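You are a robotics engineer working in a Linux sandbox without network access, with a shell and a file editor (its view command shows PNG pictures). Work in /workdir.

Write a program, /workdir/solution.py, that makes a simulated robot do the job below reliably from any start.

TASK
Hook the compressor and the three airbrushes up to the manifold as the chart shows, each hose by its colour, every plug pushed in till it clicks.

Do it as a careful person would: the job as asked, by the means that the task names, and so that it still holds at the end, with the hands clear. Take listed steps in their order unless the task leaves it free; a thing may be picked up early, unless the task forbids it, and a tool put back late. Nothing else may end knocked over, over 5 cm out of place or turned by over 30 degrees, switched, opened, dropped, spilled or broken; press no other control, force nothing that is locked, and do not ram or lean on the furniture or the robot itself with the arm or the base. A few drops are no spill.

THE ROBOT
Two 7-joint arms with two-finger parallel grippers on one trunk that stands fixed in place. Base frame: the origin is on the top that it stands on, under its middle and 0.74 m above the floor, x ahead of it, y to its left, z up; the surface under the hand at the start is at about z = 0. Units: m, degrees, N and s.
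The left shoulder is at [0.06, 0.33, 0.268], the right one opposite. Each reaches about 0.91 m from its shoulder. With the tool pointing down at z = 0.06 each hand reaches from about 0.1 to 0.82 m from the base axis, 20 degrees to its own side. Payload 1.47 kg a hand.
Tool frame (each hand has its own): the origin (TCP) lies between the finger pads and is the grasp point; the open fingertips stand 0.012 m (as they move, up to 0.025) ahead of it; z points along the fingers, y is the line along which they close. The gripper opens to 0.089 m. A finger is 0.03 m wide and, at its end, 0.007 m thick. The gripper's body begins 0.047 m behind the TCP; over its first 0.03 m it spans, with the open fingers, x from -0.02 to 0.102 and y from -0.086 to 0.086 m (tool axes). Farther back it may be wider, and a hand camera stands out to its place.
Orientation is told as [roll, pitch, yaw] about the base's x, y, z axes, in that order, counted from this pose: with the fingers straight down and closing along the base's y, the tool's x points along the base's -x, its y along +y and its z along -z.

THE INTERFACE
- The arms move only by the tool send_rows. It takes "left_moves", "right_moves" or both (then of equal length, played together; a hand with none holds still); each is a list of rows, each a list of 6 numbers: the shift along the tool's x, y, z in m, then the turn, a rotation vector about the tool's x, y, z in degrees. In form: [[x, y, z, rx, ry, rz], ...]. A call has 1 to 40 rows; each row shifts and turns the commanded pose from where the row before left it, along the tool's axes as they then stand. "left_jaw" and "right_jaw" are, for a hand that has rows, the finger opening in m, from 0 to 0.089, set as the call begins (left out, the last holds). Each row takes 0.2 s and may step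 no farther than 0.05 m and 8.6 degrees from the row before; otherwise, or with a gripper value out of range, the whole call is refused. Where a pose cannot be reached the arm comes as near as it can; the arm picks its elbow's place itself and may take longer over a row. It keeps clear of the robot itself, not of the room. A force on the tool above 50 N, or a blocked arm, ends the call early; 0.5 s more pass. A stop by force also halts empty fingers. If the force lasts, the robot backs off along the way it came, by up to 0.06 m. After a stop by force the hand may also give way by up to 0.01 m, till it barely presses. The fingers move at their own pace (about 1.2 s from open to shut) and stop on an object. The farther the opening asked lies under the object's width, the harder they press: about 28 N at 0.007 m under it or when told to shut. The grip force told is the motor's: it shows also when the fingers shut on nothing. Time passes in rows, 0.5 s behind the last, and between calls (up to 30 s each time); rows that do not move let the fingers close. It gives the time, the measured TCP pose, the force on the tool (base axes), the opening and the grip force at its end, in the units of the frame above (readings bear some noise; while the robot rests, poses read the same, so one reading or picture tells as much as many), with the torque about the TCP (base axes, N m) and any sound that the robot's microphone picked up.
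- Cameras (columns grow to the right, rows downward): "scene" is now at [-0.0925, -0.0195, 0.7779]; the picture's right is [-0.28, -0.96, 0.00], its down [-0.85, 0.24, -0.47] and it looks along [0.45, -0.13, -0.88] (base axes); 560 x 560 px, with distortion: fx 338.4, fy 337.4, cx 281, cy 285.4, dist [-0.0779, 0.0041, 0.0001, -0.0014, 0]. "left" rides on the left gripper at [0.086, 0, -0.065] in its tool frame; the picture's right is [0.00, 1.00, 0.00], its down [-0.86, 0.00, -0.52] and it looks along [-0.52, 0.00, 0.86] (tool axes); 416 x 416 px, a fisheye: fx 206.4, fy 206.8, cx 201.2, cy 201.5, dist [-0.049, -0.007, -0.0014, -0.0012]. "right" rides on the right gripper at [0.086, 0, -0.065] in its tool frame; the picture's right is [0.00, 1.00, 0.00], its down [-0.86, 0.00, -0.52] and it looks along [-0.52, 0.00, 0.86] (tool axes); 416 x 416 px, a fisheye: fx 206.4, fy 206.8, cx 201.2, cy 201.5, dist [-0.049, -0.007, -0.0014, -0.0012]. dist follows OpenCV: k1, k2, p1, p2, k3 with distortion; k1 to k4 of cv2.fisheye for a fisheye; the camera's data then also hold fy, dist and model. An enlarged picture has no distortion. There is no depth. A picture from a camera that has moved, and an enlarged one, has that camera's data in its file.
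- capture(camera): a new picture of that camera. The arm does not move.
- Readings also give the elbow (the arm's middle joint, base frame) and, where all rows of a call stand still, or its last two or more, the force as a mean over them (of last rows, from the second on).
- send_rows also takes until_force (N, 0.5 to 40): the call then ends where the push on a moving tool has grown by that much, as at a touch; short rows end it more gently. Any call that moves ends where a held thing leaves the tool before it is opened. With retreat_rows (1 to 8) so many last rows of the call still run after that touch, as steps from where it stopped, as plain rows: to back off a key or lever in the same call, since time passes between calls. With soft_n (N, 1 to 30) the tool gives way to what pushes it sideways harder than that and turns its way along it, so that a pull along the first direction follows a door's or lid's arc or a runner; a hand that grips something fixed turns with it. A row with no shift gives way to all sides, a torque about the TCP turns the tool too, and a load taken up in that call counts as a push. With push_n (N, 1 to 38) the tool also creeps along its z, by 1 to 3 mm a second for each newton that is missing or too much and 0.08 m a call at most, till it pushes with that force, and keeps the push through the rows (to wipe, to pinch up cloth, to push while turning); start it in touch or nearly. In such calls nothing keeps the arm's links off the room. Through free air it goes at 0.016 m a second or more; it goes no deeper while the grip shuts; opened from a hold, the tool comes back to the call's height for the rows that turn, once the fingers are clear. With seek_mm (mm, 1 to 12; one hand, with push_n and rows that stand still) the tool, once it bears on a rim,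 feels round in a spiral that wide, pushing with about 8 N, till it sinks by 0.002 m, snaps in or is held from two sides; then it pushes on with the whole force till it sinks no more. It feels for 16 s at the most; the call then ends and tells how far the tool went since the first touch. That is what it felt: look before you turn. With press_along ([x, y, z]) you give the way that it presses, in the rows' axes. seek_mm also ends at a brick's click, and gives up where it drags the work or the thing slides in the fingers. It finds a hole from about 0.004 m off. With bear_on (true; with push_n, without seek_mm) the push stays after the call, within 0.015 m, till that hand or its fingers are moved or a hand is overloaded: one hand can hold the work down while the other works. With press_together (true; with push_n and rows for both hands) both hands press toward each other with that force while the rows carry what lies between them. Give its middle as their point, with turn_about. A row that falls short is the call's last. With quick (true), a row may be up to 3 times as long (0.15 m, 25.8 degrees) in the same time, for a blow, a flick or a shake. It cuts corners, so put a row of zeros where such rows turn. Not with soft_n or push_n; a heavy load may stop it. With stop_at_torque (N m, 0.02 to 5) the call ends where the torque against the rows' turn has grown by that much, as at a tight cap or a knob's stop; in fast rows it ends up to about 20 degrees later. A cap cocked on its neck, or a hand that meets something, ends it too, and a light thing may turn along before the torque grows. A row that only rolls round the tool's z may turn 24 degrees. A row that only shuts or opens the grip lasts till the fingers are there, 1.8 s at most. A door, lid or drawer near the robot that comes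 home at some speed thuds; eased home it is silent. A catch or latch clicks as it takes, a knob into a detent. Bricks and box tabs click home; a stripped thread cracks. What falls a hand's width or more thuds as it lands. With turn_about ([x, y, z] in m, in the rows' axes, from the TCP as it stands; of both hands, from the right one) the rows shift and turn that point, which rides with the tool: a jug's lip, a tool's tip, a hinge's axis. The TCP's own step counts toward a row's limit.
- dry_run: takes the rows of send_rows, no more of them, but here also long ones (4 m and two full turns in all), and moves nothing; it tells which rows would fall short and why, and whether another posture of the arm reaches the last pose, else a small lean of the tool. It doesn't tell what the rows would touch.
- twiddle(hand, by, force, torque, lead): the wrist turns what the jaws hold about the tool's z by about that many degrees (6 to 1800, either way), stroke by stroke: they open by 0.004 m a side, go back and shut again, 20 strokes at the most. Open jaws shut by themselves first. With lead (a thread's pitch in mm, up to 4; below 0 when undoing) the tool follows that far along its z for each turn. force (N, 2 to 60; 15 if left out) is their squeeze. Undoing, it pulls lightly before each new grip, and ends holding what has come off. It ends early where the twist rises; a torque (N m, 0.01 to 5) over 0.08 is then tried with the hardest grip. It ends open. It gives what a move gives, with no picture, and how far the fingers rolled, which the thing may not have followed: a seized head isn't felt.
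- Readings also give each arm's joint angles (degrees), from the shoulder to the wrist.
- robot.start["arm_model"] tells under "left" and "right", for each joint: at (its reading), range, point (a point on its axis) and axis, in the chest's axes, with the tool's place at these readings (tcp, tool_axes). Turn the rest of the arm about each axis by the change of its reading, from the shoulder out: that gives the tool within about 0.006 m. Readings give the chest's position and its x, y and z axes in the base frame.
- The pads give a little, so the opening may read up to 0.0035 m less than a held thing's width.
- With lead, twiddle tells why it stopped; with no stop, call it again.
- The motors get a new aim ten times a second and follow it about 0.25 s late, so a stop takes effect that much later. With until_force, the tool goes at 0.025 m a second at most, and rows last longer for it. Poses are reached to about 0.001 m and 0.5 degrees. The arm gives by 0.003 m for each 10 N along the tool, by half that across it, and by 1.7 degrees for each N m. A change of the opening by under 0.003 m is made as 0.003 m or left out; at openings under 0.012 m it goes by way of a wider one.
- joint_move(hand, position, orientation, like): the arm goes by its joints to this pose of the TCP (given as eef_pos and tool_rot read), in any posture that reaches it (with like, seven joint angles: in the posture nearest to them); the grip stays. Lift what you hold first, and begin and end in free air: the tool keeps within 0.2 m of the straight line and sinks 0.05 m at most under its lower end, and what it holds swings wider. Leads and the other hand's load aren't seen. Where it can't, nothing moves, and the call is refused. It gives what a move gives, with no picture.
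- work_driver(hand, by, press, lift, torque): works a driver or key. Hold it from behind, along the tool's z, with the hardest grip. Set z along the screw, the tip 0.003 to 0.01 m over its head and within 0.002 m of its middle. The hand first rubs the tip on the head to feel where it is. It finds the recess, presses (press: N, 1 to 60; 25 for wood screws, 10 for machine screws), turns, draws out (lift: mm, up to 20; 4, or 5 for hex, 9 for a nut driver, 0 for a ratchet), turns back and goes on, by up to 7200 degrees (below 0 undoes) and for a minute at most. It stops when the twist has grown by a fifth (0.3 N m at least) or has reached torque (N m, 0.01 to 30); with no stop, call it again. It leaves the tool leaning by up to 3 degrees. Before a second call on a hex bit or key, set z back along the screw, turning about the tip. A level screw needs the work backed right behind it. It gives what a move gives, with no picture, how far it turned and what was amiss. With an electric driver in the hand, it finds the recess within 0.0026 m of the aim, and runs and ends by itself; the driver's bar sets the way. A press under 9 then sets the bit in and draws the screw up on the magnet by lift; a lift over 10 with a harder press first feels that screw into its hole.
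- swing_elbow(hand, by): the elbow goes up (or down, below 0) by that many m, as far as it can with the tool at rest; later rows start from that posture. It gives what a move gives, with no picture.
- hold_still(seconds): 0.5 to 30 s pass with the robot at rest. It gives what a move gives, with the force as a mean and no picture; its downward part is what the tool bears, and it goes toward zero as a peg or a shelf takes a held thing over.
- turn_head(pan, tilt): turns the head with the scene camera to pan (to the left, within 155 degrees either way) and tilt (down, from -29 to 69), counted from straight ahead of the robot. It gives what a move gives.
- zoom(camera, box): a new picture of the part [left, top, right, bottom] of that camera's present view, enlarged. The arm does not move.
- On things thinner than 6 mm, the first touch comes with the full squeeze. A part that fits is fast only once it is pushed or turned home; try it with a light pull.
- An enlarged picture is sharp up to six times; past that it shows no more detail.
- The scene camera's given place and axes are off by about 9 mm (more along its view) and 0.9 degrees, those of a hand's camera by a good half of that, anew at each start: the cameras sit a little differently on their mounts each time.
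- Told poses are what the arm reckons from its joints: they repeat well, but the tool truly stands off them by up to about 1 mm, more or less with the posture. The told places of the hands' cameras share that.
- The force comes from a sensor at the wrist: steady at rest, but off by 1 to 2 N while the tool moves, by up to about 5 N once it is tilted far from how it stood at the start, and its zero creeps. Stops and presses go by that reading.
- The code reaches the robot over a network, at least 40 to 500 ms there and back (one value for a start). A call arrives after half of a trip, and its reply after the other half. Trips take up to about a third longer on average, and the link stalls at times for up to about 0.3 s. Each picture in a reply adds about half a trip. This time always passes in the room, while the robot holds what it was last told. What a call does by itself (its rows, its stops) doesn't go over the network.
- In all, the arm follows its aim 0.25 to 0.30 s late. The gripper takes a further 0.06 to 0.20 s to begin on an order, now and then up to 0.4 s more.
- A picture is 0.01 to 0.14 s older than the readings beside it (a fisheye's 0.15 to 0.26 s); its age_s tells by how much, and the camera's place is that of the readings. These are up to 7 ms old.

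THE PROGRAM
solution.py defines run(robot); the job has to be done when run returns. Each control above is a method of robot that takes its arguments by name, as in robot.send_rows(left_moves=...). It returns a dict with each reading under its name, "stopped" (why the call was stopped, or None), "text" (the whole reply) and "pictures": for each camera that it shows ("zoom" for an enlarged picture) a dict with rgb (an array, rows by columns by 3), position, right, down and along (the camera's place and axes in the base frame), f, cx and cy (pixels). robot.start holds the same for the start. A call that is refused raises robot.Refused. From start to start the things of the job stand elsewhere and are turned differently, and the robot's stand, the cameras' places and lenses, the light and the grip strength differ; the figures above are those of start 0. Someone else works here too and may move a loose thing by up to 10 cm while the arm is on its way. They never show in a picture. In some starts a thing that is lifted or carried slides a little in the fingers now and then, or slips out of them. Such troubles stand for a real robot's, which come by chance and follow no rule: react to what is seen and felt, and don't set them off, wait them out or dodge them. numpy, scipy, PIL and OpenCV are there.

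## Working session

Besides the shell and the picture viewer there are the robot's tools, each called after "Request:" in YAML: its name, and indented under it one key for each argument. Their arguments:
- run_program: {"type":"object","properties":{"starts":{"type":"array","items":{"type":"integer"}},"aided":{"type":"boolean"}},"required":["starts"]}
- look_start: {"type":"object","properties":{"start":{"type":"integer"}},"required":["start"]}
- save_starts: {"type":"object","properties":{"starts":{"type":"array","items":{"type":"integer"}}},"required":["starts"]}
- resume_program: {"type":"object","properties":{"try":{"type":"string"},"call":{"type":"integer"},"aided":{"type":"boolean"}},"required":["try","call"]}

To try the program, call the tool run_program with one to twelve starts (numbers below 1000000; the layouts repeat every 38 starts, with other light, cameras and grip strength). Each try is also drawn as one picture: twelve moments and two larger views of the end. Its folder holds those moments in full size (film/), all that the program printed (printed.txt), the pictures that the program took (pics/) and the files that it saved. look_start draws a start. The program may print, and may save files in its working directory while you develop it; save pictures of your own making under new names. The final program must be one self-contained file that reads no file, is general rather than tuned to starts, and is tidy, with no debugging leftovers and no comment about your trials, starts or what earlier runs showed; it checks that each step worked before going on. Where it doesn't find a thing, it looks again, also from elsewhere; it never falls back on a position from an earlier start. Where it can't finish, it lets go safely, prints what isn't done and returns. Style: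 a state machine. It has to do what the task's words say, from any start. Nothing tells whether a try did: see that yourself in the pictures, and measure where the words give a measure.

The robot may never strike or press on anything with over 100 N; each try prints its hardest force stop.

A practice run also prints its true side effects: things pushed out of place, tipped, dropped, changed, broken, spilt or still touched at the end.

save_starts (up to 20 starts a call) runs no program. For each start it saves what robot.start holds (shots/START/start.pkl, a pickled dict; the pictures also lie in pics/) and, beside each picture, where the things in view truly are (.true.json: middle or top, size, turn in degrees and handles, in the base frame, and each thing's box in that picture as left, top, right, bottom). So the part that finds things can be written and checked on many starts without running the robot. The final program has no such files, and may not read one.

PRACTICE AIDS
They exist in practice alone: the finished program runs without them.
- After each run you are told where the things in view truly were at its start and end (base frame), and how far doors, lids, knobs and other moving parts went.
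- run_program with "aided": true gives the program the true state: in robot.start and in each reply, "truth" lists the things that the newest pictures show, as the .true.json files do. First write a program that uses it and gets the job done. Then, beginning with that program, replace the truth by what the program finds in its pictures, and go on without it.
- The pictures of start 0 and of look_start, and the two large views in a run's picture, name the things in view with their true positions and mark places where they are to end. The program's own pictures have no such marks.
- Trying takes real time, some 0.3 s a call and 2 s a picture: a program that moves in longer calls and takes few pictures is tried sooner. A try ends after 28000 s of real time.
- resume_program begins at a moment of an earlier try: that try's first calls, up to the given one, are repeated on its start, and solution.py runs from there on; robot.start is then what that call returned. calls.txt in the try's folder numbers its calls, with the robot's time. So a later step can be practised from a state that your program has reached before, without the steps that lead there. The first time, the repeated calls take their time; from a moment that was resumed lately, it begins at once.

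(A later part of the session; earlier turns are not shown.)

```bash
cd /workdir && cat src/h_job.py
```

```text
# ---------------------------------------------------------------- the job

CARRY_HEIGHT = 0.15
STANDOFF, STARTED_DEPTH, SEAT_DEPTH = 0.03, 0.0105, 0.014
ENTRY_FORCE, FREE_STANDING_FORCE, LATCH_FORCE, BRACE_FORCE = 16.0, 18.0, 44.0, 24.0
HEAD_POSES = ((-8, 58), (-18, 54), (4, 62))
SETBACK_LIMIT, MOVE_LIMIT = 10, 14


class Job:
    """The state machine: each state is a method that returns the next one."""

    def __init__(self, robot):
        self.rig = Rig(robot)
        self.left, self.right = self.rig.arms.values()
        self.bench = self.views = self.plugs = None
        self.arm = self.socket = self.plug = None
        self.grasp = self.move = self.grip = self.rest = None
        self.setbacks = self.moves = 0

    def run(self):
        state = self.calibrate
        while state:
            try:
                state = state()
            except Setback as setback:
                print(f"{state.__name__}: {setback}")
                self.setbacks += 1
                if self.socket:
                    self.socket.tries += 1
                state = self.recover if self.setbacks < SETBACK_LIMIT else self.give_up

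    # Getting to know the bench

    def calibrate(self):
        for arm in self.left, self.right:
            arm.jaw(FINGER_OPENING)
            for ahead, across, yaw in ((0.3, 0.25, 80), (0.27, 0.35, 50), (0.25, 0.15, 100)):
                side = arm.chain.side
                arm.travel(Pose(np.array([ahead, side * across, 0.23]), side * yaw))
                if arm.calibrate():
                    break
            else:
                raise Setback(f"the {arm.hand} camera doesn't see its fingers")
            arm.park()
        return self.survey

    def survey(self):
        rig = self.rig
        rig.face(*HEAD_POSES[self.setbacks % len(HEAD_POSES)])
        ahead = (0.45, 0.35, 0.55)[self.setbacks % 3]
        tiles = [rig.look((ahead, across, 0.07), 0.16) for across in (0.14, -0.05, -0.24, -0.43)]
        seen, true = [], []
        for arm, *row in ((self.left, 4, PORT_HEIGHT, PORT_PITCH), (self.right, 3, BRUSH_HEIGHT, BRUSH_PITCH)):
            seen.append(find_row(tiles, *row))
            if seen[-1] is None:
                raise Setback(f"no row of {row[0]} sockets in sight")
            true.append(self.measure_row(arm, seen[-1], row))
        rotation, shift = camera_correction(tiles[0].place, np.concatenate(seen), np.concatenate(true))
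        rig.correction = rotation @ rig.correction[0], rotation @ rig.correction[1] + shift
        ports, brushes = true
        yaw = yaw_of(ports[0] - brushes[-1]) - 90
        handles = brush_colours(rig.look(brushes[1] + 0.04 * UP, 0.15), brushes, yaw)
        middle = (ports[-1] + brushes[0]) / 2
        chart = read_chart(rig.look(middle + 0.17 * heading(yaw) + 0.13 * UP, 0.33), middle, yaw)
        if handles is None or chart is None:
            raise Setback("the airbrushes' colours or the chart can't be made out")
        self.bench = Bench(ports, brushes, chart[0], handles, chart[1])
        rig.boxes = self.bench.boxes()
        return self.inspect

    def measure_row(self, arm, guesses, row):
        for yaw, pitch in ((15, -20), (30, -30), (5, -12)):
            arm.travel(arm.viewpoint(guesses.mean(0), 0.23, arm.chain.side * yaw, pitch))
            mouths = find_row([arm.look(guess, 0.05) for guess in guesses], *row)
            if mouths is not None:
                arm.park()
                return mouths
        raise Setback(f"the {arm.hand} camera doesn't find the row of {row[0]} sockets")

    def locate_compressor(self):
        for body in teal_bodies(self.rig.overview())[:3]:
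            found = find_compressor(self.rig.look(body - [0.05, 0, 0], 0.14))
            if found:
                self.bench.outlet = self.bench.outlet or Socket("compressor", *found, BLACK, "left", 1)
                self.bench.outlet.mouth, self.bench.outlet.yaw = found
                self.rig.boxes = self.bench.boxes()
                return
        raise Setback("the compressor isn't in sight")

    def inspect(self):
        """With both hands out of the way: what sits in the sockets, and where do the loose plugs lie?"""
        self.socket = None
        self.left.park()
        self.right.park()
        self.locate_compressor()
        self.views = [self.rig.look((0.3, across, 0), 0.22) for across in (0.2, -0.15, -0.5)]
        popped, self.rig.heard = "pop" in self.rig.heard, []
        for socket in self.bench.sockets:
            if socket.state != EMPTY and not any(socket.shows_plug(view) for view in self.views):
                if find_hole(self.rig.look(socket.mouth, 0.1), socket.mouth, socket.yaw, 0.004)[1] > HOLE_LIKENESS:
                    print(f"{socket.name}: the plug has come out")
                    socket.state, popped = EMPTY, False
        for socket in self.bench.sockets:
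            socket.state = min(socket.state, STARTED) if popped else socket.state
        self.rig.boxes = self.bench.boxes()
        if all(socket.state == SEATED for socket in self.bench.sockets):
            print("All plugs have clicked in.")
            return None
        self.plugs = self.loose_plugs(self.views)
        if len(self.plugs) < sum(socket.state == EMPTY for socket in self.bench.sockets):
            for arm, across in itertools.product((self.right, self.left), (0.33, 0.46, 0.59)):
                spot = np.array([0.2, arm.chain.side * across, 0])
                if self.bench.margin(spot) > 0:
                    self.views.append(arm.look(spot, 0.09))
            self.plugs = self.loose_plugs(self.views)
        return self.choose

    def loose_plugs(self, views):
        plugs = []
        found = [plug for view in views for plug in find_plugs(view, self.rig.boxes)]
        for plug in sorted(found, key=lambda plug: -plug.likeness):
            known = [other.place for other in plugs if other.colour == plug.colour]
            if self.bench.margin(plug.place) > 0 and all(math.dist(plug.place, place) > 0.03 for place in known):
                plugs.append(plug)
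        return plugs

    # Choosing what to do next

    def choose(self):
        """Of the sockets that are due, serves the most pressing one."""
        waiting = [socket for socket in self.bench.sockets if socket.state != SEATED]
        grasps = {socket: self.direct_grasp(socket) for socket in waiting if socket.state == EMPTY}
        waiting.sort(key=lambda socket: (socket.turn, self.urgency(socket, grasps.get(socket))))
        for socket in waiting:
            self.socket, self.plug, self.grasp = socket, self.plug_for(socket), grasps.get(socket)
            if socket.state == STARTED:
                return self.regrip
            if self.grasp:
                return self.pick
            mate_plug = self.plug_for(self.bench.mate(socket))
            planner = Fetch(self.rig, self.bench, socket, TopView(self.views), self.plug, mate_plug)
            self.move = planner.best()
            DEBUG_FETCH(self, planner)
            if self.move and self.moves < MOVE_LIMIT:
                return self.fetch
        raise Setback("no plug or hose can be taken")

    def urgency(self, socket, grasp):
        """First what is begun; then plugs close under the sockets, which other hoses would soon shut in."""
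        if socket.state == STARTED or grasp and socket.tries:
            return 0
        plug = self.plug_for(socket)
        if not grasp and plug and (self.bench.manifold - plug.place) @ heading(self.bench.yaw) < 0.07:
            return 1
        return 2 if grasp else 3

    def direct_grasp(self, socket):
        plug = self.plug_for(socket)
        if plug and not socket.plug_awkward:
            grasp = plug_grasp(self.rig.arms[socket.hand], plug)
            if not grasp.cluttered(plug.view) and grasp.reachable():
                return grasp
        return None

    def plug_for(self, socket):
        """The loose plug that belongs in a socket: of two, the one on its side."""
        mate = self.bench.mate(socket)
        own = [plug for plug in self.plugs if plug.colour == socket.colour][:1 + (mate.state == EMPTY)]
        side = heading(self.bench.yaw + (90 if socket.hand == "left" else -90))
        if len(own) == 2:
            return max(own, key=lambda plug: plug.place @ side)
        return next((plug for plug in own if mate.state != EMPTY or heading(plug.yaw) @ side > 0), None)

    # Taking hold

    def approach(self, grasp):
        """Hovers over a plug or hose, looks where it lies now, and gives the grasp that fits that."""
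        self.arm = arm = grasp.arm
        colour = self.socket.colour
        arm.jaw(grasp.part.opening)
        arm.travel(grasp.pose.drawn_back(LOOK_RISE))
        view = arm.look(grasp.place, 0.07)
        if grasp.part is PLUG:
            near = [plug for plug in find_plugs(view, self.rig.boxes)
                    if plug.colour == colour and math.dist(plug.place, self.plug.place) < 0.03]
            if not near:
                raise Setback(f"the {NAMES[colour]} plug isn't where it lay")
            self.plug = max(near, key=lambda plug: plug.likeness)
            place, yaw = plug_grasp(arm, self.plug).place, self.plug.yaw
        else:
            place, yaw, likeness = find_hose(view, colour, grasp.place, grasp.yaw, 0.02)
            if likeness < 0.5:
                raise Setback(f"the {NAMES[colour]} hose isn't where it lay")
        self.socket.plug_awkward = True
        grasp = grasp._replace(place=place, yaw=grasp.yaw + wrap(2 * (yaw - grasp.yaw)) / 2)
        if grasp.cluttered(view):
            raise Setback("there is no room for the fingers")
        return grasp

    def close_on(self, grasp):
        """Goes down around what lies on the bench and shuts the fingers on it."""
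        arm, pose, (least, most) = self.arm, grasp.pose, grasp.part.widths
        self.grasp = grasp
        arm.glide(pose.drawn_back(0.04))
        if not arm.feel(pose, 8) and arm.pose.place[2] > pose.place[2] + 0.0025:
            raise Setback("the fingers came down on something %.4f" % (arm.pose.place[2] - pose.place[2]))
        arm.jaw(0)
        if not least < arm.opening < most:
            width = arm.opening
            arm.jaw(grasp.part.opening)
            raise Setback(f"the fingers didn't close on what they should {width}")
        self.socket.plug_awkward = False

    def fetch(self):
        """Moves the hose's end to where its plug can be taken."""
        self.moves += 1
        self.close_on(self.approach(self.move.grasp))
        arm, start, lay = self.arm, self.move.start, self.move.lay
        pose = arm.pose
        arm.glide(pose.drawn_back(0.025).shifted(0.02 * unit((start.place - pose.place) * [1, 1, 0] + 1e-6)))
        arm.travel(arm.pose.at_height(start.place[2] + 0.015))
        arm.travel(start.shifted(0.015 * UP))
        if not arm.holds:
            raise Setback("the hose has slipped from the fingers")
        arm.glide(start)
        arm.glide(lay.shifted(0.02 * UP), 0.01)
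        arm.feel(lay.shifted(0.004 * UP), 8)
        arm.withdraw()
        self.socket.tries += 1
        return self.inspect

    def pick(self):
        self.socket.plug_awkward = self.socket.tries > 0
        self.close_on(self.approach(self.grasp))
        pose = self.grasp.pose
        self.grip = pose.axes.T @ (self.plug.place - pose.at_height(self.arm.pose.place[2]).place)
        return self.carry

    # Plugging in

    def pose_for(self, depth, offset=0.0):
        """The tool's pose that puts the held plug's tip so deep into the socket."""
        pose = Pose(self.socket.mouth + offset + (depth - TRUE_TIP) * self.socket.way, self.socket.yaw)
        return pose.shifted(-pose.axes @ self.grip)

    def depth(self):
        return (self.arm.pose.place - self.pose_for(0).place) @ self.socket.way

    def check_hold(self):
        if self.arm.opening < PLUG.widths[0] - 0.002:
            raise Setback("the plug isn't between the fingers")

    def carry(self):
        arm, front = self.arm, self.pose_for(-STANDOFF)
        arm.glide(arm.pose.at_height(0.07))
        self.check_hold()
        arm.travel(arm.pose.at_height(CARRY_HEIGHT))
        arm.travel(self.pose_for(-1.5 * STANDOFF).at_height(CARRY_HEIGHT))
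        self.check_hold()
        if not arm.feel(front, 12):
            raise Setback("something is in the way before the socket")
        return self.aim

    def aim(self):
        """Measures where the plug sits in the fingers and where the hole is, in one picture."""
        arm, socket = self.arm, self.socket
        self.rest = arm.nudge(np.zeros(3))
        self.check_hold()
        view = arm.look(socket.mouth - 0.04 * socket.way, 0.045)
        place, axes = view.tool
        guess = np.r_[place + axes @ self.grip, math.radians(socket.yaw), 0]
        shifts = grid(span(0.012, 0.001), span(0.002, 0.001), [0.0]) @ level_axes(socket.yaw)
        outline = functools.partial(plug_outline, view, socket.colour, held=True)
        fitted, share = fit_outline(view, outline, guess, [0.005, 0.005, 0.0002, 0.05, 0.03], shifts, 0.0012)
        free, share2 = fit_outline(view, outline, fitted, [0.01, 0.01, 0.01, 0.1, 0.1], np.zeros((1, 3)), 0.0012)
        mouth, likeness = find_hole(view, socket.mouth, socket.yaw, 0.008)
        DEBUG_AIM(self, view, guess, fitted, share, free, share2, mouth, likeness)
        if likeness < HOLE_LIKENESS:
            raise Setback("the socket isn't where it was")
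        socket.mouth = mouth
        self.grip = axes.T @ (fitted[:3] + TRUE_TIP * (plug_axis(*fitted[3:]) - socket.way) - place)
        arm.nudge(self.pose_for(-0.012).place - place)
        return self.insert

    def press(self, limit):
        """Pushes the plug along the socket, easing sideways loads, till it snaps or the force is reached."""
        way = self.socket.way
        force = self.arm.reading("force") - self.rest
        log = []
        for _ in range(14):
            missing = limit + force @ way
            if "snap" in self.rig.heard or missing < 1.5 or self.depth() > SEAT_DEPTH + 0.008:
                break
            across = force - (force @ way) * way
            ease = 0.6 * across if self.depth() > 0.003 else 0
            force = self.arm.nudge((min(missing, 10) * way + ease) / ARM_STIFFNESS) - self.rest
            log.append("%.1f/%.0f" % (self.depth() * 1000, -force @ way))
        print("    push", *log, self.rig.heard)
        return "snap" in self.rig.heard

    def relax(self):
        for _ in range(4):
            force = self.arm.reading("force") - self.rest
            if np.linalg.norm(force) > 4:
                self.arm.nudge(0.75 * force / ARM_STIFFNESS)

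    def insert(self):
        arm, socket = self.arm, self.socket
        ring = [0.0035 * (math.cos(a) * UP + math.sin(a) * heading(socket.yaw + 90)) for a in np.arange(6) * math.pi / 3]
        for offset in [0.0] + ring:
            arm.nudge(self.pose_for(-0.004, offset).place - arm.pose.place)
            arm.nudge(self.pose_for(0.002, offset).place - arm.pose.place)
            if self.press(ENTRY_FORCE) or self.depth() > 0.006:
                break
            self.relax()
            arm.nudge(-0.004 * socket.way)
        else:
            arm.glide(self.pose_for(-STANDOFF))
            raise Setback("the plug doesn't find the hole")
        clicked = self.press(FREE_STANDING_FORCE if socket is self.bench.outlet else LATCH_FORCE)
        socket.state = SEATED if clicked else STARTED
        return self.release

    def regrip(self):
        """Takes a plug that sits in its socket without having clicked; at the compressor, with the right hand."""
        socket = self.socket
        loose = socket is self.bench.outlet
        self.arm = arm = self.right if loose else self.rig.arms[socket.hand]
        self.rig.boxes = self.bench.boxes(without=[socket])
        middle = socket.mouth + (STARTED_DEPTH - TRUE_TIP) * socket.way
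        choices = []
        for roll, pitch in itertools.product((15, 8, 0) if loose else (0,), (0, -10, -20)):
            pose = Pose(middle - GRASP_BEHIND * socket.way, socket.yaw, np.array([roll, pitch, 0]) @ level_axes(socket.yaw))
            pose = pose.shifted(-0.016 * pose.axes[:, 2])
            found = arm.posture(pose)
            if found and arm.chain.slack(found[0]) > 8 and arm.posture(pose.shifted(0.08 * UP)):
                choices.append((min(found[1], 0.015) + 0.0002 * roll + 0.00005 * pitch, pose))
        if not choices:
            raise Setback(f"the {arm.hand} hand can't reach the plug")
        pose = max(choices, key=lambda choice: choice[0])[1]
        print("  regrip", pose.lean.round(0), arm.posture(pose)[1])
        arm.travel(pose.shifted(0.08 * UP))
        if not (arm.feel(pose.shifted(-0.025 * pose.axes[:, 2]), 8) and arm.feel(pose, 8)):
            raise Setback("something is in the way at the socket")
        self.rest = arm.nudge(np.zeros(3))
        arm.jaw(0)
        self.check_hold()
        self.relax()
        self.grip = tool_axes(yaw=socket.yaw).T @ (middle - pose.place)
        return self.brace if loose else self.press_home

    def brace(self):
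        """The left hand holds the compressor down, clear of its knob, so that the push doesn't shove it away."""
        socket, arm = self.socket, self.left
        self.rig.boxes = self.bench.boxes(without=[socket, "compressor"])
        choices = []
        for along, toward, spin in itertools.product((0.06, 0.085), (-90, -120), (135, 180, 225)):
            top = Pose(socket.mouth + np.array([along, 0.035, 0.055]) @ level_axes(socket.yaw), toward + spin,
                       30 * heading(toward - 90))
            top = top.shifted(-tip_reach(0) * top.axes[:, 2])
            found = arm.posture(top)
            if found and arm.chain.slack(found[0]) > 8 and arm.posture(top.shifted(0.04 * UP)):
                choices.append((found[1], top))
        if not choices:
            raise Setback("the left hand can't reach the compressor's top")
        room, top = max(choices, key=lambda choice: choice[0])
        print("  hold", top.yaw, top.lean.round(), room)
        arm.jaw(0)
        arm.travel(top.shifted(0.04 * UP))
        if arm.feel(top.shifted(-0.015 * UP), 5):
            raise Setback("the left hand doesn't meet the compressor's top")
        arm.act("send_rows", push_n=BRACE_FORCE, bear_on=True, press_along=(top.axes.T @ -UP).tolist(),
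                **arm.moves([np.zeros(6)] * 6))
        return self.press_home

    def press_home(self):
        """A plug that takes the whole force without a click and without slipping was home already."""
        clicked = self.press(LATCH_FORCE)
        full = (self.rest - self.arm.reading("force")) @ self.socket.way > LATCH_FORCE - 3
        if clicked or full and self.depth() < SEAT_DEPTH + 0.001:
            self.socket.state = SEATED
        else:
            self.socket.tries += 1
        return self.release

    def release(self):
        self.relax()
        self.rig.boxes = self.bench.boxes()
        if self.arm.other.shut:
            self.arm.other.withdraw()
            self.arm.other.park()
        self.arm.withdraw()
        if self.socket.state == SEATED:
            print(f"{self.socket.name}: the {NAMES[self.socket.colour]} plug is in")
        return self.inspect

    # Trouble

    def recover(self):
        """Lays down what is held and takes the hands up."""
        arm, self.arm = self.arm, None
        if arm and arm.holds and self.socket.state == EMPTY:
            with contextlib.suppress(Setback):
                if arm.pose.place[2] > 0.05:
                    arm.travel(self.grasp.pose.shifted(0.06 * UP))
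            arm.feel(arm.pose.at_height(self.grasp.pose.place[2] + 0.003), 8)
        for arm in self.left, self.right:
            if arm.shut or arm.pose.place[2] < 0.1:
                arm.withdraw()
        if self.bench:
            self.rig.boxes = self.bench.boxes()
        return self.inspect if self.bench else self.calibrate

    def give_up(self):
        for step in self.recover, self.recover, self.left.park, self.right.park:
            with contextlib.suppress(Setback):
                step()
        sockets = [socket.name for socket in self.bench.sockets if socket.state != SEATED] if self.bench else ["any socket"]
        print("Not done: no plug has clicked into", ", ".join(sockets))


def run(robot):
    Job(robot).run()
```

```bash
cd /workdir && cat src/b_colour.py src/c_fixtures.py src/d_plugs.py
```

```text
# ---------------------------------------------------------------- colours

BLACK, PINK, BLUE, TEAL, BRASS, LIGHT, WARM, DARK = range(8)
NAMES = ("black", "pink", "blue", "teal")
HUES = {PINK: (343, 18, 28), BLUE: (227, 12, 19), TEAL: (192, 16, 22), BRASS: (38, 18, 30)}


def ramp(value, start, end):
    return np.clip((value - start) / (end - start), 0.0, 1.0)


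def paint_of(rgb):
    """For each pixel how much it is of each hose colour and of brass, how light, warm and dark it is."""
    sample = rgb[::4, ::4].reshape(-1, 3).astype(np.float32) + 1
    top = sample.max(1)
    pale = (sample.min(1) > 0.55 * top) & (top > 60)
    white = np.median(sample[pale & (top >= np.median(top[pale]))], 0) if pale.any() else np.full(3, 160.0)
    even = (cv2.GaussianBlur(rgb.astype(np.float32), (0, 0), 0.6) / white).astype(np.float32)
    hue, depth, light = cv2.split(cv2.cvtColor(even, cv2.COLOR_RGB2HSV))
    vivid = ramp(depth, 0.3, 0.55) * ramp(depth * light, 0.05, 0.11)
    paint = np.empty(rgb.shape[:2] + (8,), np.float32)
    paint[..., BLACK] = ramp(light, 0.38, 0.24) * (1 - vivid)
    for layer, (middle, inner, outer) in HUES.items():
        paint[..., layer] = vivid * ramp(np.abs(wrap(hue - middle)), outer, inner)
    paint[..., LIGHT] = light
    paint[..., WARM] = (even[..., 0] - even[..., 2]) / (light + 0.1)
    paint[..., DARK] = 1 - np.sqrt(light)
    return paint


def sample(image, pixels):
    """Values of an image between its pixels; nought beyond its border."""
    flat = np.asarray(pixels, np.float32).reshape(-1, 2)
    grid = np.resize(flat, (-(-len(flat) // 1024), 1024, 2))
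    layers = image.reshape(image.shape[:2] + (-1,))
    values = [cv2.remap(np.ascontiguousarray(layers[..., i]), grid, None, cv2.INTER_LINEAR).ravel()[:len(flat)]
              for i in range(layers.shape[2])]
    return np.stack(values, -1).reshape(np.shape(pixels)[:-1] + image.shape[2:])


def grid(*spans):
    """All combinations of the spans' values, one to a row."""
    return np.stack(np.meshgrid(*spans, indexing="ij"), -1).reshape(-1, len(spans))


def span(reach, step):
    return np.arange(-reach, reach + step / 2, step)


def fit_outline(view, outline, guess, spread, shifts, blur):
    """Fits a thing's edges to a picture; gives its parameters and the share of the edges that were seen.

    outline(parameters) gives points on the edges, the way out of the thing at each, and the picture's layer
    that fades there. The first three parameters shift the thing; the best of the given shifts starts the fit,
    which then looks for the edges within blur metres.
    """
    def in_picture(parameters):
        points, out, layers = outline(parameters)
        pixels = view.project(points)
        return points, pixels, unit(view.project(points + 1e-4 * out) - pixels), layers

    def along_normals(pixels, offsets):
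        spots = pixels[..., None, :] + offsets[:, None] * normals[:, None]
        values = np.zeros(spots.shape[:-1], np.float32)
        for layer in set(layers):
            values[..., layers == layer, :] = sample(view.paint[..., layer], spots[..., layers == layer, :, :])
        return values

    def misfit(parameters):
        away = ((view.project(outline(parameters)[0]) - edges) * normals).sum(1) * seen / (scale * reach / 3)
        return np.r_[away / (1 + away ** 2) ** 0.35, (parameters - guess) / spread]

    guess = np.array(guess, float)
    fitted = guess.copy()
    points, _, normals, layers = in_picture(fitted)
    scale = view.scale(points.mean(0))
    inside_out = along_normals(view.project(points + shifts[:, None]), scale * blur * np.array([-0.6, 0.6]))
    fitted[:3] += shifts[(inside_out @ [1.0, -1.0]).sum(1).argmax()]
    for reach in (blur, blur / 2, blur / 3):
        _, pixels, normals, layers = in_picture(fitted)
        offsets = span(scale * reach + 1.5, 0.25)
        fade = -ndimage.gaussian_filter1d(along_normals(pixels, offsets), 4, axis=1, order=1)
        seen = (fade.max(1) > 0.018) & (fade.argmax(1) % (len(offsets) - 1) > 0)
        edges = pixels + offsets[fade.argmax(1), None] * normals
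        result = least_squares(misfit, fitted, x_scale=spread, max_nfev=15)
        fitted = result.x
    return fitted, float(np.mean(seen & (np.abs(result.fun[:len(seen)]) < 1.2)))


def polygon_edges(corners, pairs, normal, count):
    """Points along these edges, each with the way to its right as seen against the normal."""
    starts, ends = corners[pairs[:, 0]], corners[pairs[:, 1]]
    points = starts[:, None] + np.linspace(0.2, 0.8, count)[:, None] * (ends - starts)[:, None]
    return points.reshape(-1, 3), np.repeat(unit(np.cross(ends - starts, normal)), count, 0)


# ---------------------------------------------------------------- sockets, compressor and chart

PORT_HEIGHT, PORT_PITCH = 0.055, 0.06
BRUSH_HEIGHT, BRUSH_PITCH = 0.093, 0.085
LABEL_PLACE, LABEL_HALF = np.array([0.0224, 0.0, 0.0246]), np.array([0.0, 0.0428, 0.0111])
CHART_DEPTH, CHART_FOOT, CHART_LEAN, CHART_MARGIN = 0.13, 0.096, 0.386, 0.165
HOLE_LIKENESS = 0.33


def socket_likeness(view, mouths, yaw):
    """How much each place looks like a dark hole in a brass face."""
    angles = np.arange(12) * math.pi / 6
    circle = np.outer(np.cos(angles), heading(yaw + 90)) + np.outer(np.sin(angles), UP)
    spots = np.r_[0.0015 * circle[::3], 0.0033 * circle, 0.0057 * circle]
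    seen = view.shows(mouths[:, None] + spots, [LIGHT, WARM])
    (hole_light, hole_warm), (face_light, face_warm) = seen[:, :16].mean(1).T, seen[:, 16:].mean(1).T
    dullest = np.sort(seen[:, 16:, 1], 1)[:, :4].mean(1)
    return np.minimum(face_warm - hole_warm + 1 - hole_light / (face_light + 0.05), 4 * dullest) / 2


def find_hole(view, guess, yaw, radius):
    """The socket mouth at the guess's height that lies within the radius, and how like one it looks."""
    best = np.array(guess, float)
    for reach, step in ((radius, 0.001), (0.0015, 0.0002)):
        mouths = best + grid(span(reach, step), span(reach, step), [0.0])
        likeness = socket_likeness(view, mouths, yaw)
        best = mouths[likeness.argmax()]
    return np.average(mouths, 0, np.maximum(likeness - 0.97 * likeness.max(), 1e-9)), float(likeness.max())


def find_holes(view, height, yaw):
    """All socket mouths in a picture, each with its likeness, supposing that they lie at this height."""
    brass = view.paint[..., BRASS]
    rows, columns = np.nonzero(ndimage.maximum_filter(brass, 9) * ndimage.uniform_filter(brass, 25) > 0.06)
    if not len(rows):
        return []
    mouths = view.at_height(np.c_[columns, rows].astype(float), height)
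    likeness = socket_likeness(view, mouths, yaw)
    found = []
    while likeness.max() > 0.8 * HOLE_LIKENESS and len(found) < 12:
        mouth = mouths[likeness.argmax()]
        found.append(find_hole(view, mouth, yaw, 0.001))
        likeness[np.linalg.norm(mouths - mouth, axis=1) < 0.02] = 0
    return [hole for hole in found if hole[1] > HOLE_LIKENESS]


def find_row(views, count, height, pitch):
    """The mouths of so many sockets that stand in a row, from left to right, or None."""
    holes = [hole for view in views for hole in find_holes(view, height, 0.0)]
    mouths = np.array([mouth for mouth, _ in holes])
    best, row = 0.0, None
    for left, right in itertools.permutations(mouths, 2):
        line = left - right
        if abs(np.linalg.norm(line) / (pitch * (count - 1)) - 1) < 0.06 and abs(yaw_of(line) - 90) < 30:
            apart = np.linalg.norm(np.linspace(left, right, count)[:, None] - mouths, axis=2)
            likeness = sum(holes[i][1] for i in apart.argmin(1))
            if apart.min(1).max() < 0.005 and likeness > best:
                best, row = likeness, mouths[apart.argmin(1)]
    return row


def camera_correction(camera, seen, true):
    """The turn and shift that make a camera which saw points at some places see them at their true ones."""
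    rays = unit(seen - camera)

    def misfit(p):
        return np.r_[(unit(true - camera - p[:3]) - rays @ turn(p[3:]).T).ravel() / 0.0012, p[:3] / 0.007, p[3:] / 0.01]

    p = least_squares(misfit, np.zeros(6)).x
    return turn(p[3:]), camera + p[:3] - turn(p[3:]) @ camera


def label_contrast(view, middles, yaw):
    """How clearly the compressor's white label stands on teal at these places, facing this way."""
    corners = np.array([(0, -1, -1), (0, -1, 1), (0, 1, 1), (0, 1, -1)]) * LABEL_HALF @ level_axes(yaw)
    points, out = polygon_edges(corners, np.array([(0, 1), (1, 2), (2, 3), (3, 0)]), -heading(yaw), 12)
    outside, inside = (view.shows(middles[:, None] + points + 0.0012 * way, [TEAL, LIGHT]) for way in (out, -out))
    edges = ((outside - inside) @ [0.5, -0.5]).reshape(-1, 4, 12).mean(2)
    return np.minimum(edges.mean(1), 2 * edges.min(1) + 0.1)


def find_compressor(view):
    """The mouth of the compressor's socket and the heading that leads into it, going by its label; or None."""
    body = cv2.morphologyEx(np.uint8(view.paint[..., TEAL] > 0.3), cv2.MORPH_OPEN, np.ones((3, 3)))
    pale = (view.paint[..., LIGHT] > 0.45) & (view.paint[..., :LIGHT].max(2) < 0.2)
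    within = pale & cv2.morphologyEx(body, cv2.MORPH_CLOSE, np.ones((55, 55)))
    _, _, stats, patches = cv2.connectedComponentsWithStats(cv2.morphologyEx(within, cv2.MORPH_CLOSE, np.ones((7, 7))))
    largest = 1 + np.argsort(-stats[1:, cv2.CC_STAT_AREA])[:3]
    if not len(largest):
        return None
    middles, yaw = view.at_height(patches[largest], PORT_HEIGHT + LABEL_PLACE[2]), 0.0
    for reach, step, swing in ((0.009, 0.0015, span(75, 3)), (0.003, 0.0003, span(3, 0.5))):
        middles = (middles[:, None] + grid(span(reach, step), span(reach, step), [0.0])).reshape(-1, 3)
        contrast = np.array([label_contrast(view, middles, yaw + by) for by in swing])
        weights = np.maximum(contrast - 0.98 * contrast.max(), 1e-12)
        middles, yaw = np.average(middles, 0, weights.sum(0))[None], yaw + np.average(swing, 0, weights.sum(1))
    return (middles[0] - LABEL_PLACE @ level_axes(yaw), float(yaw)) if contrast.max() > 0.25 else None


def teal_bodies(view):
    """Where thick teal things stand on the bench, the largest first."""
    thick = cv2.morphologyEx(np.uint8(view.paint[..., TEAL] > 0.4), cv2.MORPH_OPEN, np.ones((7, 7)))
    _, _, stats, middles = cv2.connectedComponentsWithStats(thick)
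    return [view.at_height(middles[i], 0.06) for i in 1 + np.argsort(-stats[1:, cv2.CC_STAT_AREA])]


def brush_colours(view, mouths, yaw):
    """The colour of the handle above each airbrush socket, or None."""
    handle = grid([0.043], span(0.002, 0.002), np.linspace(0.05, 0.085, 8)) @ level_axes(yaw)
    seen = view.shows(mouths[:, None] + handle, [PINK, BLUE, TEAL]).mean(1)
    colours = [(PINK, BLUE, TEAL)[i] for i in seen.argmax(1)]
    return colours if seen.max(1).min() > 0.5 and len(set(colours)) == 3 else None


def read_chart(view, middle, yaw):
    """The colours of the lines that leave ports 1 to 3 on the chart, and a point on its left edge; or None.

    The chart leans back behind the given point. Each line is a U whose left leg hangs from its port.
    """
    height, across = grid(np.arange(0.3, 0.11, -0.001), -span(0.4, 0.001)).T
    board = np.c_[CHART_DEPTH + CHART_LEAN * (height - CHART_FOOT), across, height - middle[2]]
    board = (middle + board @ level_axes(yaw)).reshape(-1, len(span(0.4, 0.001)), 3)
    legs = []
    for colour in (PINK, BLUE, TEAL):
        inked = cv2.morphologyEx(np.uint8(view.shows(board, colour) > 0.3), cv2.MORPH_CLOSE, np.ones((13, 13)))
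        blots = cv2.dilate(cv2.morphologyEx(inked, cv2.MORPH_OPEN, np.ones((13, 13))), np.ones((15, 15)))
        stats = cv2.connectedComponentsWithStats(inked & ~blots)[2][1:]
        lines = stats[(stats[:, cv2.CC_STAT_WIDTH] > 40) & (stats[:, cv2.CC_STAT_HEIGHT] > 20)]
        if not len(lines):
            return None
        legs.append((lines[lines[:, cv2.CC_STAT_WIDTH].argmax(), cv2.CC_STAT_LEFT], colour))
    columns, colours = zip(*sorted(legs))
    steps = np.diff(columns)
    if steps.min() < 25 or steps.max() > 55:
        return None
    return list(colours), board[-1, columns[0]] + CHART_MARGIN * heading(yaw + 90)


# ---------------------------------------------------------------- fingers, plugs and hoses

CAMERA_PLACE = np.array([0.0863, 0.0, -0.0646])
CAMERA_AXES = unit([[0.0, 1.0, 0.0], [-0.856, 0.0, -0.517], [-0.517, 0.0, 0.856]]).T
FINGER = np.array([[16.6, 2.0, 21.8], [17.3, 6.1, 20.9], [12.6, 7.6, 9.4], [6.0, 14.1, 15.9], [8.9, 13.1, -14.0],
                   [-11.2, 1.7, -13.1], [-13.6, -0.2, -11.8], [-15.2, 0.0, 24.9], [13.4, 0.0, 24.9]]) / 1000
FINGER_EDGES = np.array([(0, 1), (1, 2), (2, 3), (3, 4), (5, 6), (6, 7), (7, 8)])
FINGER_OPENING = 0.03

TIP, HEX_FRONT, SLEEVE_FRONT, SLEEVE_BACK, TAIL = 0.0238, 0.011, 0.0027, -0.018, -0.025
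NIPPLE_RADIUS, SLEEVE_RADIUS, TAIL_RADIUS = 0.00345, 0.0079, 0.0044
TRUE_TIP, PLUG_HEIGHT = 0.025, 0.0075
PLUG_LIKENESS = 0.4
HOSE_HEIGHT, HOSE_STEP = 0.004, 0.008


def fit_fingers(view, opening):
    """The turn and shift that bring a hand camera, given in the tool's frame, to its true place; and the fit."""
    def outline(p):
        points, out = polygon_edges(FINGER + [0, (opening + p[6]) / 2, 0], FINGER_EDGES, view.axes[:, 2], 4)
        points, out = np.r_[points, points * [1, -1, 1]], np.r_[out, out * [1, -1, 1]]
        return (points - view.place) @ turn(p[3:6]).T + view.place + p[:3], out, np.full(len(out), DARK)

    shifts = grid(span(0.014, 0.001), span(0.014, 0.001), span(0.014, 0.002)) @ view.axes.T
    p, share = fit_outline(view, outline, np.zeros(7), [0.005] * 3 + [0.004] * 3 + [0.0003], shifts, 0.0015)
    back = turn(-p[3:6])
    return back, view.place - back @ (view.place + p[:3]), share


def plug_axis(yaw, pitch):
    return np.array([math.cos(yaw) * math.cos(pitch), math.sin(yaw) * math.cos(pitch), math.sin(pitch)])


def plug_outline(view, colour, pose, held):
    """Edges of a plug at (x, y, z, yaw, pitch); the sleeve's flanks are left out where fingers hide them."""
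    axis = plug_axis(*pose[3:5])
    sight = unit(pose[:3] - view.place)
    side = unit(np.cross(axis, sight))
    face = np.cross(axis, side)
    from_behind = np.sign(axis @ sight)
    slope = (SLEEVE_RADIUS - TAIL_RADIUS) / (SLEEVE_BACK - TAIL)
    sink = np.clip(slope * (axis @ sight) / (face @ sight), -0.9, 0.9)
    edges = []
    for out in (side, -side):
        ring = math.sqrt(1 - sink ** 2) * out + sink * face
        edges += [(s * axis + NIPPLE_RADIUS * out, out, BRASS) for s in (0.019, 0.0205, 0.022, 0.0235)]
        edges += [(s * axis + (TAIL_RADIUS + slope * (s - TAIL)) * ring, unit(ring - slope * axis), colour)
                  for s in np.linspace(TAIL + 0.001, SLEEVE_BACK - 0.002, 4)]
        if not held:
            edges += [(s * axis + SLEEVE_RADIUS * out, out, colour) for s in np.linspace(-0.016, 0.002, 6)]
    for angle in span(0.45, 0.15):
        ring = math.cos(angle) * face + math.sin(angle) * side
        edges += [(TIP * axis + from_behind * NIPPLE_RADIUS * ring, axis, BRASS),
                  (SLEEVE_FRONT * axis + SLEEVE_RADIUS * ring, -axis, BRASS)]
    points, out, layers = zip(*edges)
    return pose[:3] + np.array(points), np.array(out), np.array(layers)


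Plug = collections.namedtuple("Plug", "colour place yaw likeness view")
PLUG_PARTS = ([(0.014, 0), (0.018, 0), (0.0215, 0)],
              [(0.007, -0.004), (0.007, 0), (0.007, 0.004)],
              [(along, side) for along in (-0.001, -0.008, -0.015) for side in (-0.005, 0, 0.005)] + [(-0.024, 0)] * 2,
              [(0.0295, 0), (0.0295, 0), (0.02, -0.0072), (0.02, 0.0072), (-0.003, 0), (-0.003, 0)],
              [(along, side) for along in (-0.012, -0.028) for side in (-0.014, 0.014)])


def plug_likeness(view, places, yaws):
    """For each place, heading and colour how much that looks like a plug lying there."""
    spots = np.array([np.array(sum(PLUG_PARTS, [])) @ level_axes(yaw)[:2] for yaw in yaws])
    seen = view.shows(places[:, None, None] + spots, [BLACK, PINK, BLUE, TEAL, BRASS])
    ends = np.cumsum([len(part) for part in PLUG_PARTS[:-1]])
    nipple, collar, sleeve, beside_brass, beside_sleeve = (part.mean(2) for part in np.split(seen, ends, 2))
    brass = (nipple + collar + 2 * np.minimum(nipple, collar)) / 4 * (1 - beside_brass)
    return brass[..., [BRASS]] * (sleeve * (1 - beside_sleeve))[..., :BRASS]


def in_sight(view, points, boxes):
    """Which of these points on the bench no box hides from the camera."""
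    sight = view.place - points
    lines = points[:, None] + np.arange(0.0, 0.2, 0.005)[:, None] * (sight / sight[:, 2:])[:, None]
    return (distances_to(boxes, lines).min(1) > 0) & view.covers(points)


def find_plugs(view, boxes):
    """The plugs that lie on the bench outside of the boxes and their shadows."""
    rows, columns = np.nonzero(cv2.blur(view.paint[..., BRASS], (3, 3)) > 0.5)
    if not len(rows):
        return []
    brass = view.at_height(np.c_[columns, rows].astype(float), PLUG_HEIGHT)
    brass = np.unique(np.round(brass[view.scale(brass) > 500] / 0.0025), axis=0) * 0.0025
    brass = brass[in_sight(view, brass, boxes)]
    if not len(brass):
        return []
    yaws = np.arange(-180, 180, 10)
    middles = brass[:, None] - 0.007 * heading(yaws)
    likeness = np.concatenate([plug_likeness(view, middles[:, i], [yaw]) for i, yaw in enumerate(yaws)], 1)
    plugs = []
    while likeness.max() > 0.8 * PLUG_LIKENESS and len(plugs) < 12:
        i, j, colour = np.unravel_index(likeness.argmax(), likeness.shape)
        places, near = middles[i, j] + grid(span(0.003, 0.0005), span(0.003, 0.0005), [0.0]), yaws[j] + span(9, 1.5)
        finer = plug_likeness(view, places, near)[..., colour]
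        weights = np.maximum(finer - 0.9 * finer.max(), 0)
        place, yaw = np.average(places, 0, weights.sum(1)), np.average(near, 0, weights.sum(0))
        plugs.append(Plug(int(colour), place, float(yaw), float(finer.max()), view))
        likeness[np.linalg.norm(brass - place - 0.012 * heading(yaw), axis=1) < 0.0135] = 0
        likeness[np.linalg.norm(middles - place, axis=2) < 0.012] = 0
    return [plug for plug in plugs if plug.likeness > PLUG_LIKENESS]


class TopView(View):
    """What several pictures show on the bench, as seen from straight above."""

    PIXEL, CORNER = 0.002, np.array([-0.1, -0.9])

    def __init__(self, views):
        rows, columns = np.mgrid[:750, :400]
        points = np.dstack([np.dstack([columns, rows]) * self.PIXEL + self.CORNER, np.full(rows.shape, HOSE_HEIGHT)])
        self.paint = np.max([view.shows(points, slice(LIGHT)) for view in views], 0)

    def project(self, points):
        return (np.asarray(points)[..., :2] - self.CORNER) / self.PIXEL

    def free_room(self, points, without):
        """How far these points lie from the nearest hose but the one of the given colour."""
        taken = ndimage.uniform_filter(np.delete(self.paint[..., :BRASS], without, 2).max(2), 3) > 0.4
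        return sample(np.float32(ndimage.distance_transform_edt(~taken)), self.project(points)) * self.PIXEL


def hose_likeness(view, colour, points, yaws):
    """How much a line of this colour and of a hose's width runs through each point at its heading."""
    middle, left, right = (view.shows(points + by * heading(yaws + 90), colour) for by in (0, 0.0075, -0.0075))
    return middle * (1 - 0.85 * np.maximum(left, right))


def trace_hose(view, colour, start, yaw):
    """Follows a hose from a point on; gives points along it, a step apart, and its heading at each."""
    bends = span(16, 4)
    paths, scores = np.array([[np.r_[start[:2], HOSE_HEIGHT, yaw]]]), np.zeros(1)
    best, top = paths[0], 0.0
    for _ in range(round(0.75 / HOSE_STEP)):
        yaws = paths[:, -1, 3:] + bends
        ways = HOSE_STEP * heading(yaws)
        seen = sum(hose_likeness(view, colour, paths[:, -1:, :3] + share * ways, yaws) for share in (0.5, 1.0)) / 2
        totals = (scores[:, None] + seen - 0.25 - 0.001 * bends ** 2).ravel()
        ends = np.dstack([paths[:, -1:, :3] + ways, yaws]).reshape(-1, 4)
        order = np.argsort(-totals)
        kept = order[np.sort(np.unique(np.round(ends[order] / [0.002, 0.002, 1, 8]), axis=0, return_index=True)[1])[:80]]
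        paths, scores = np.concatenate([paths[kept // len(bends)], ends[kept, None]], 1), totals[kept]
        if scores[0] > top:
            best, top = paths[0], scores[0]
        elif scores[0] < top - 2.0:
            break
    return best[:, :3], best[:, 3]


def find_hose(view, colour, near, yaw, reach):
    """The point and heading of the hose that passes within reach of a point, and how like one it looks."""
    across, yaws = grid(span(reach, 0.0005), yaw + span(40, 2)).T
    points = near * [1, 1, 0] + HOSE_HEIGHT * UP + across[:, None] * heading(yaw + 90)
    ways = heading(yaws)
    likeness = np.mean([hose_likeness(view, colour, points + by * ways, yaws) for by in span(0.018, 0.003)], 0)
    close = (np.abs(across - across[likeness.argmax()]) < 0.004) * np.maximum(likeness - 0.9 * likeness.max(), 1e-9)
    return np.average(points, 0, close), float(np.average(yaws, 0, close)), float(likeness.max())
```

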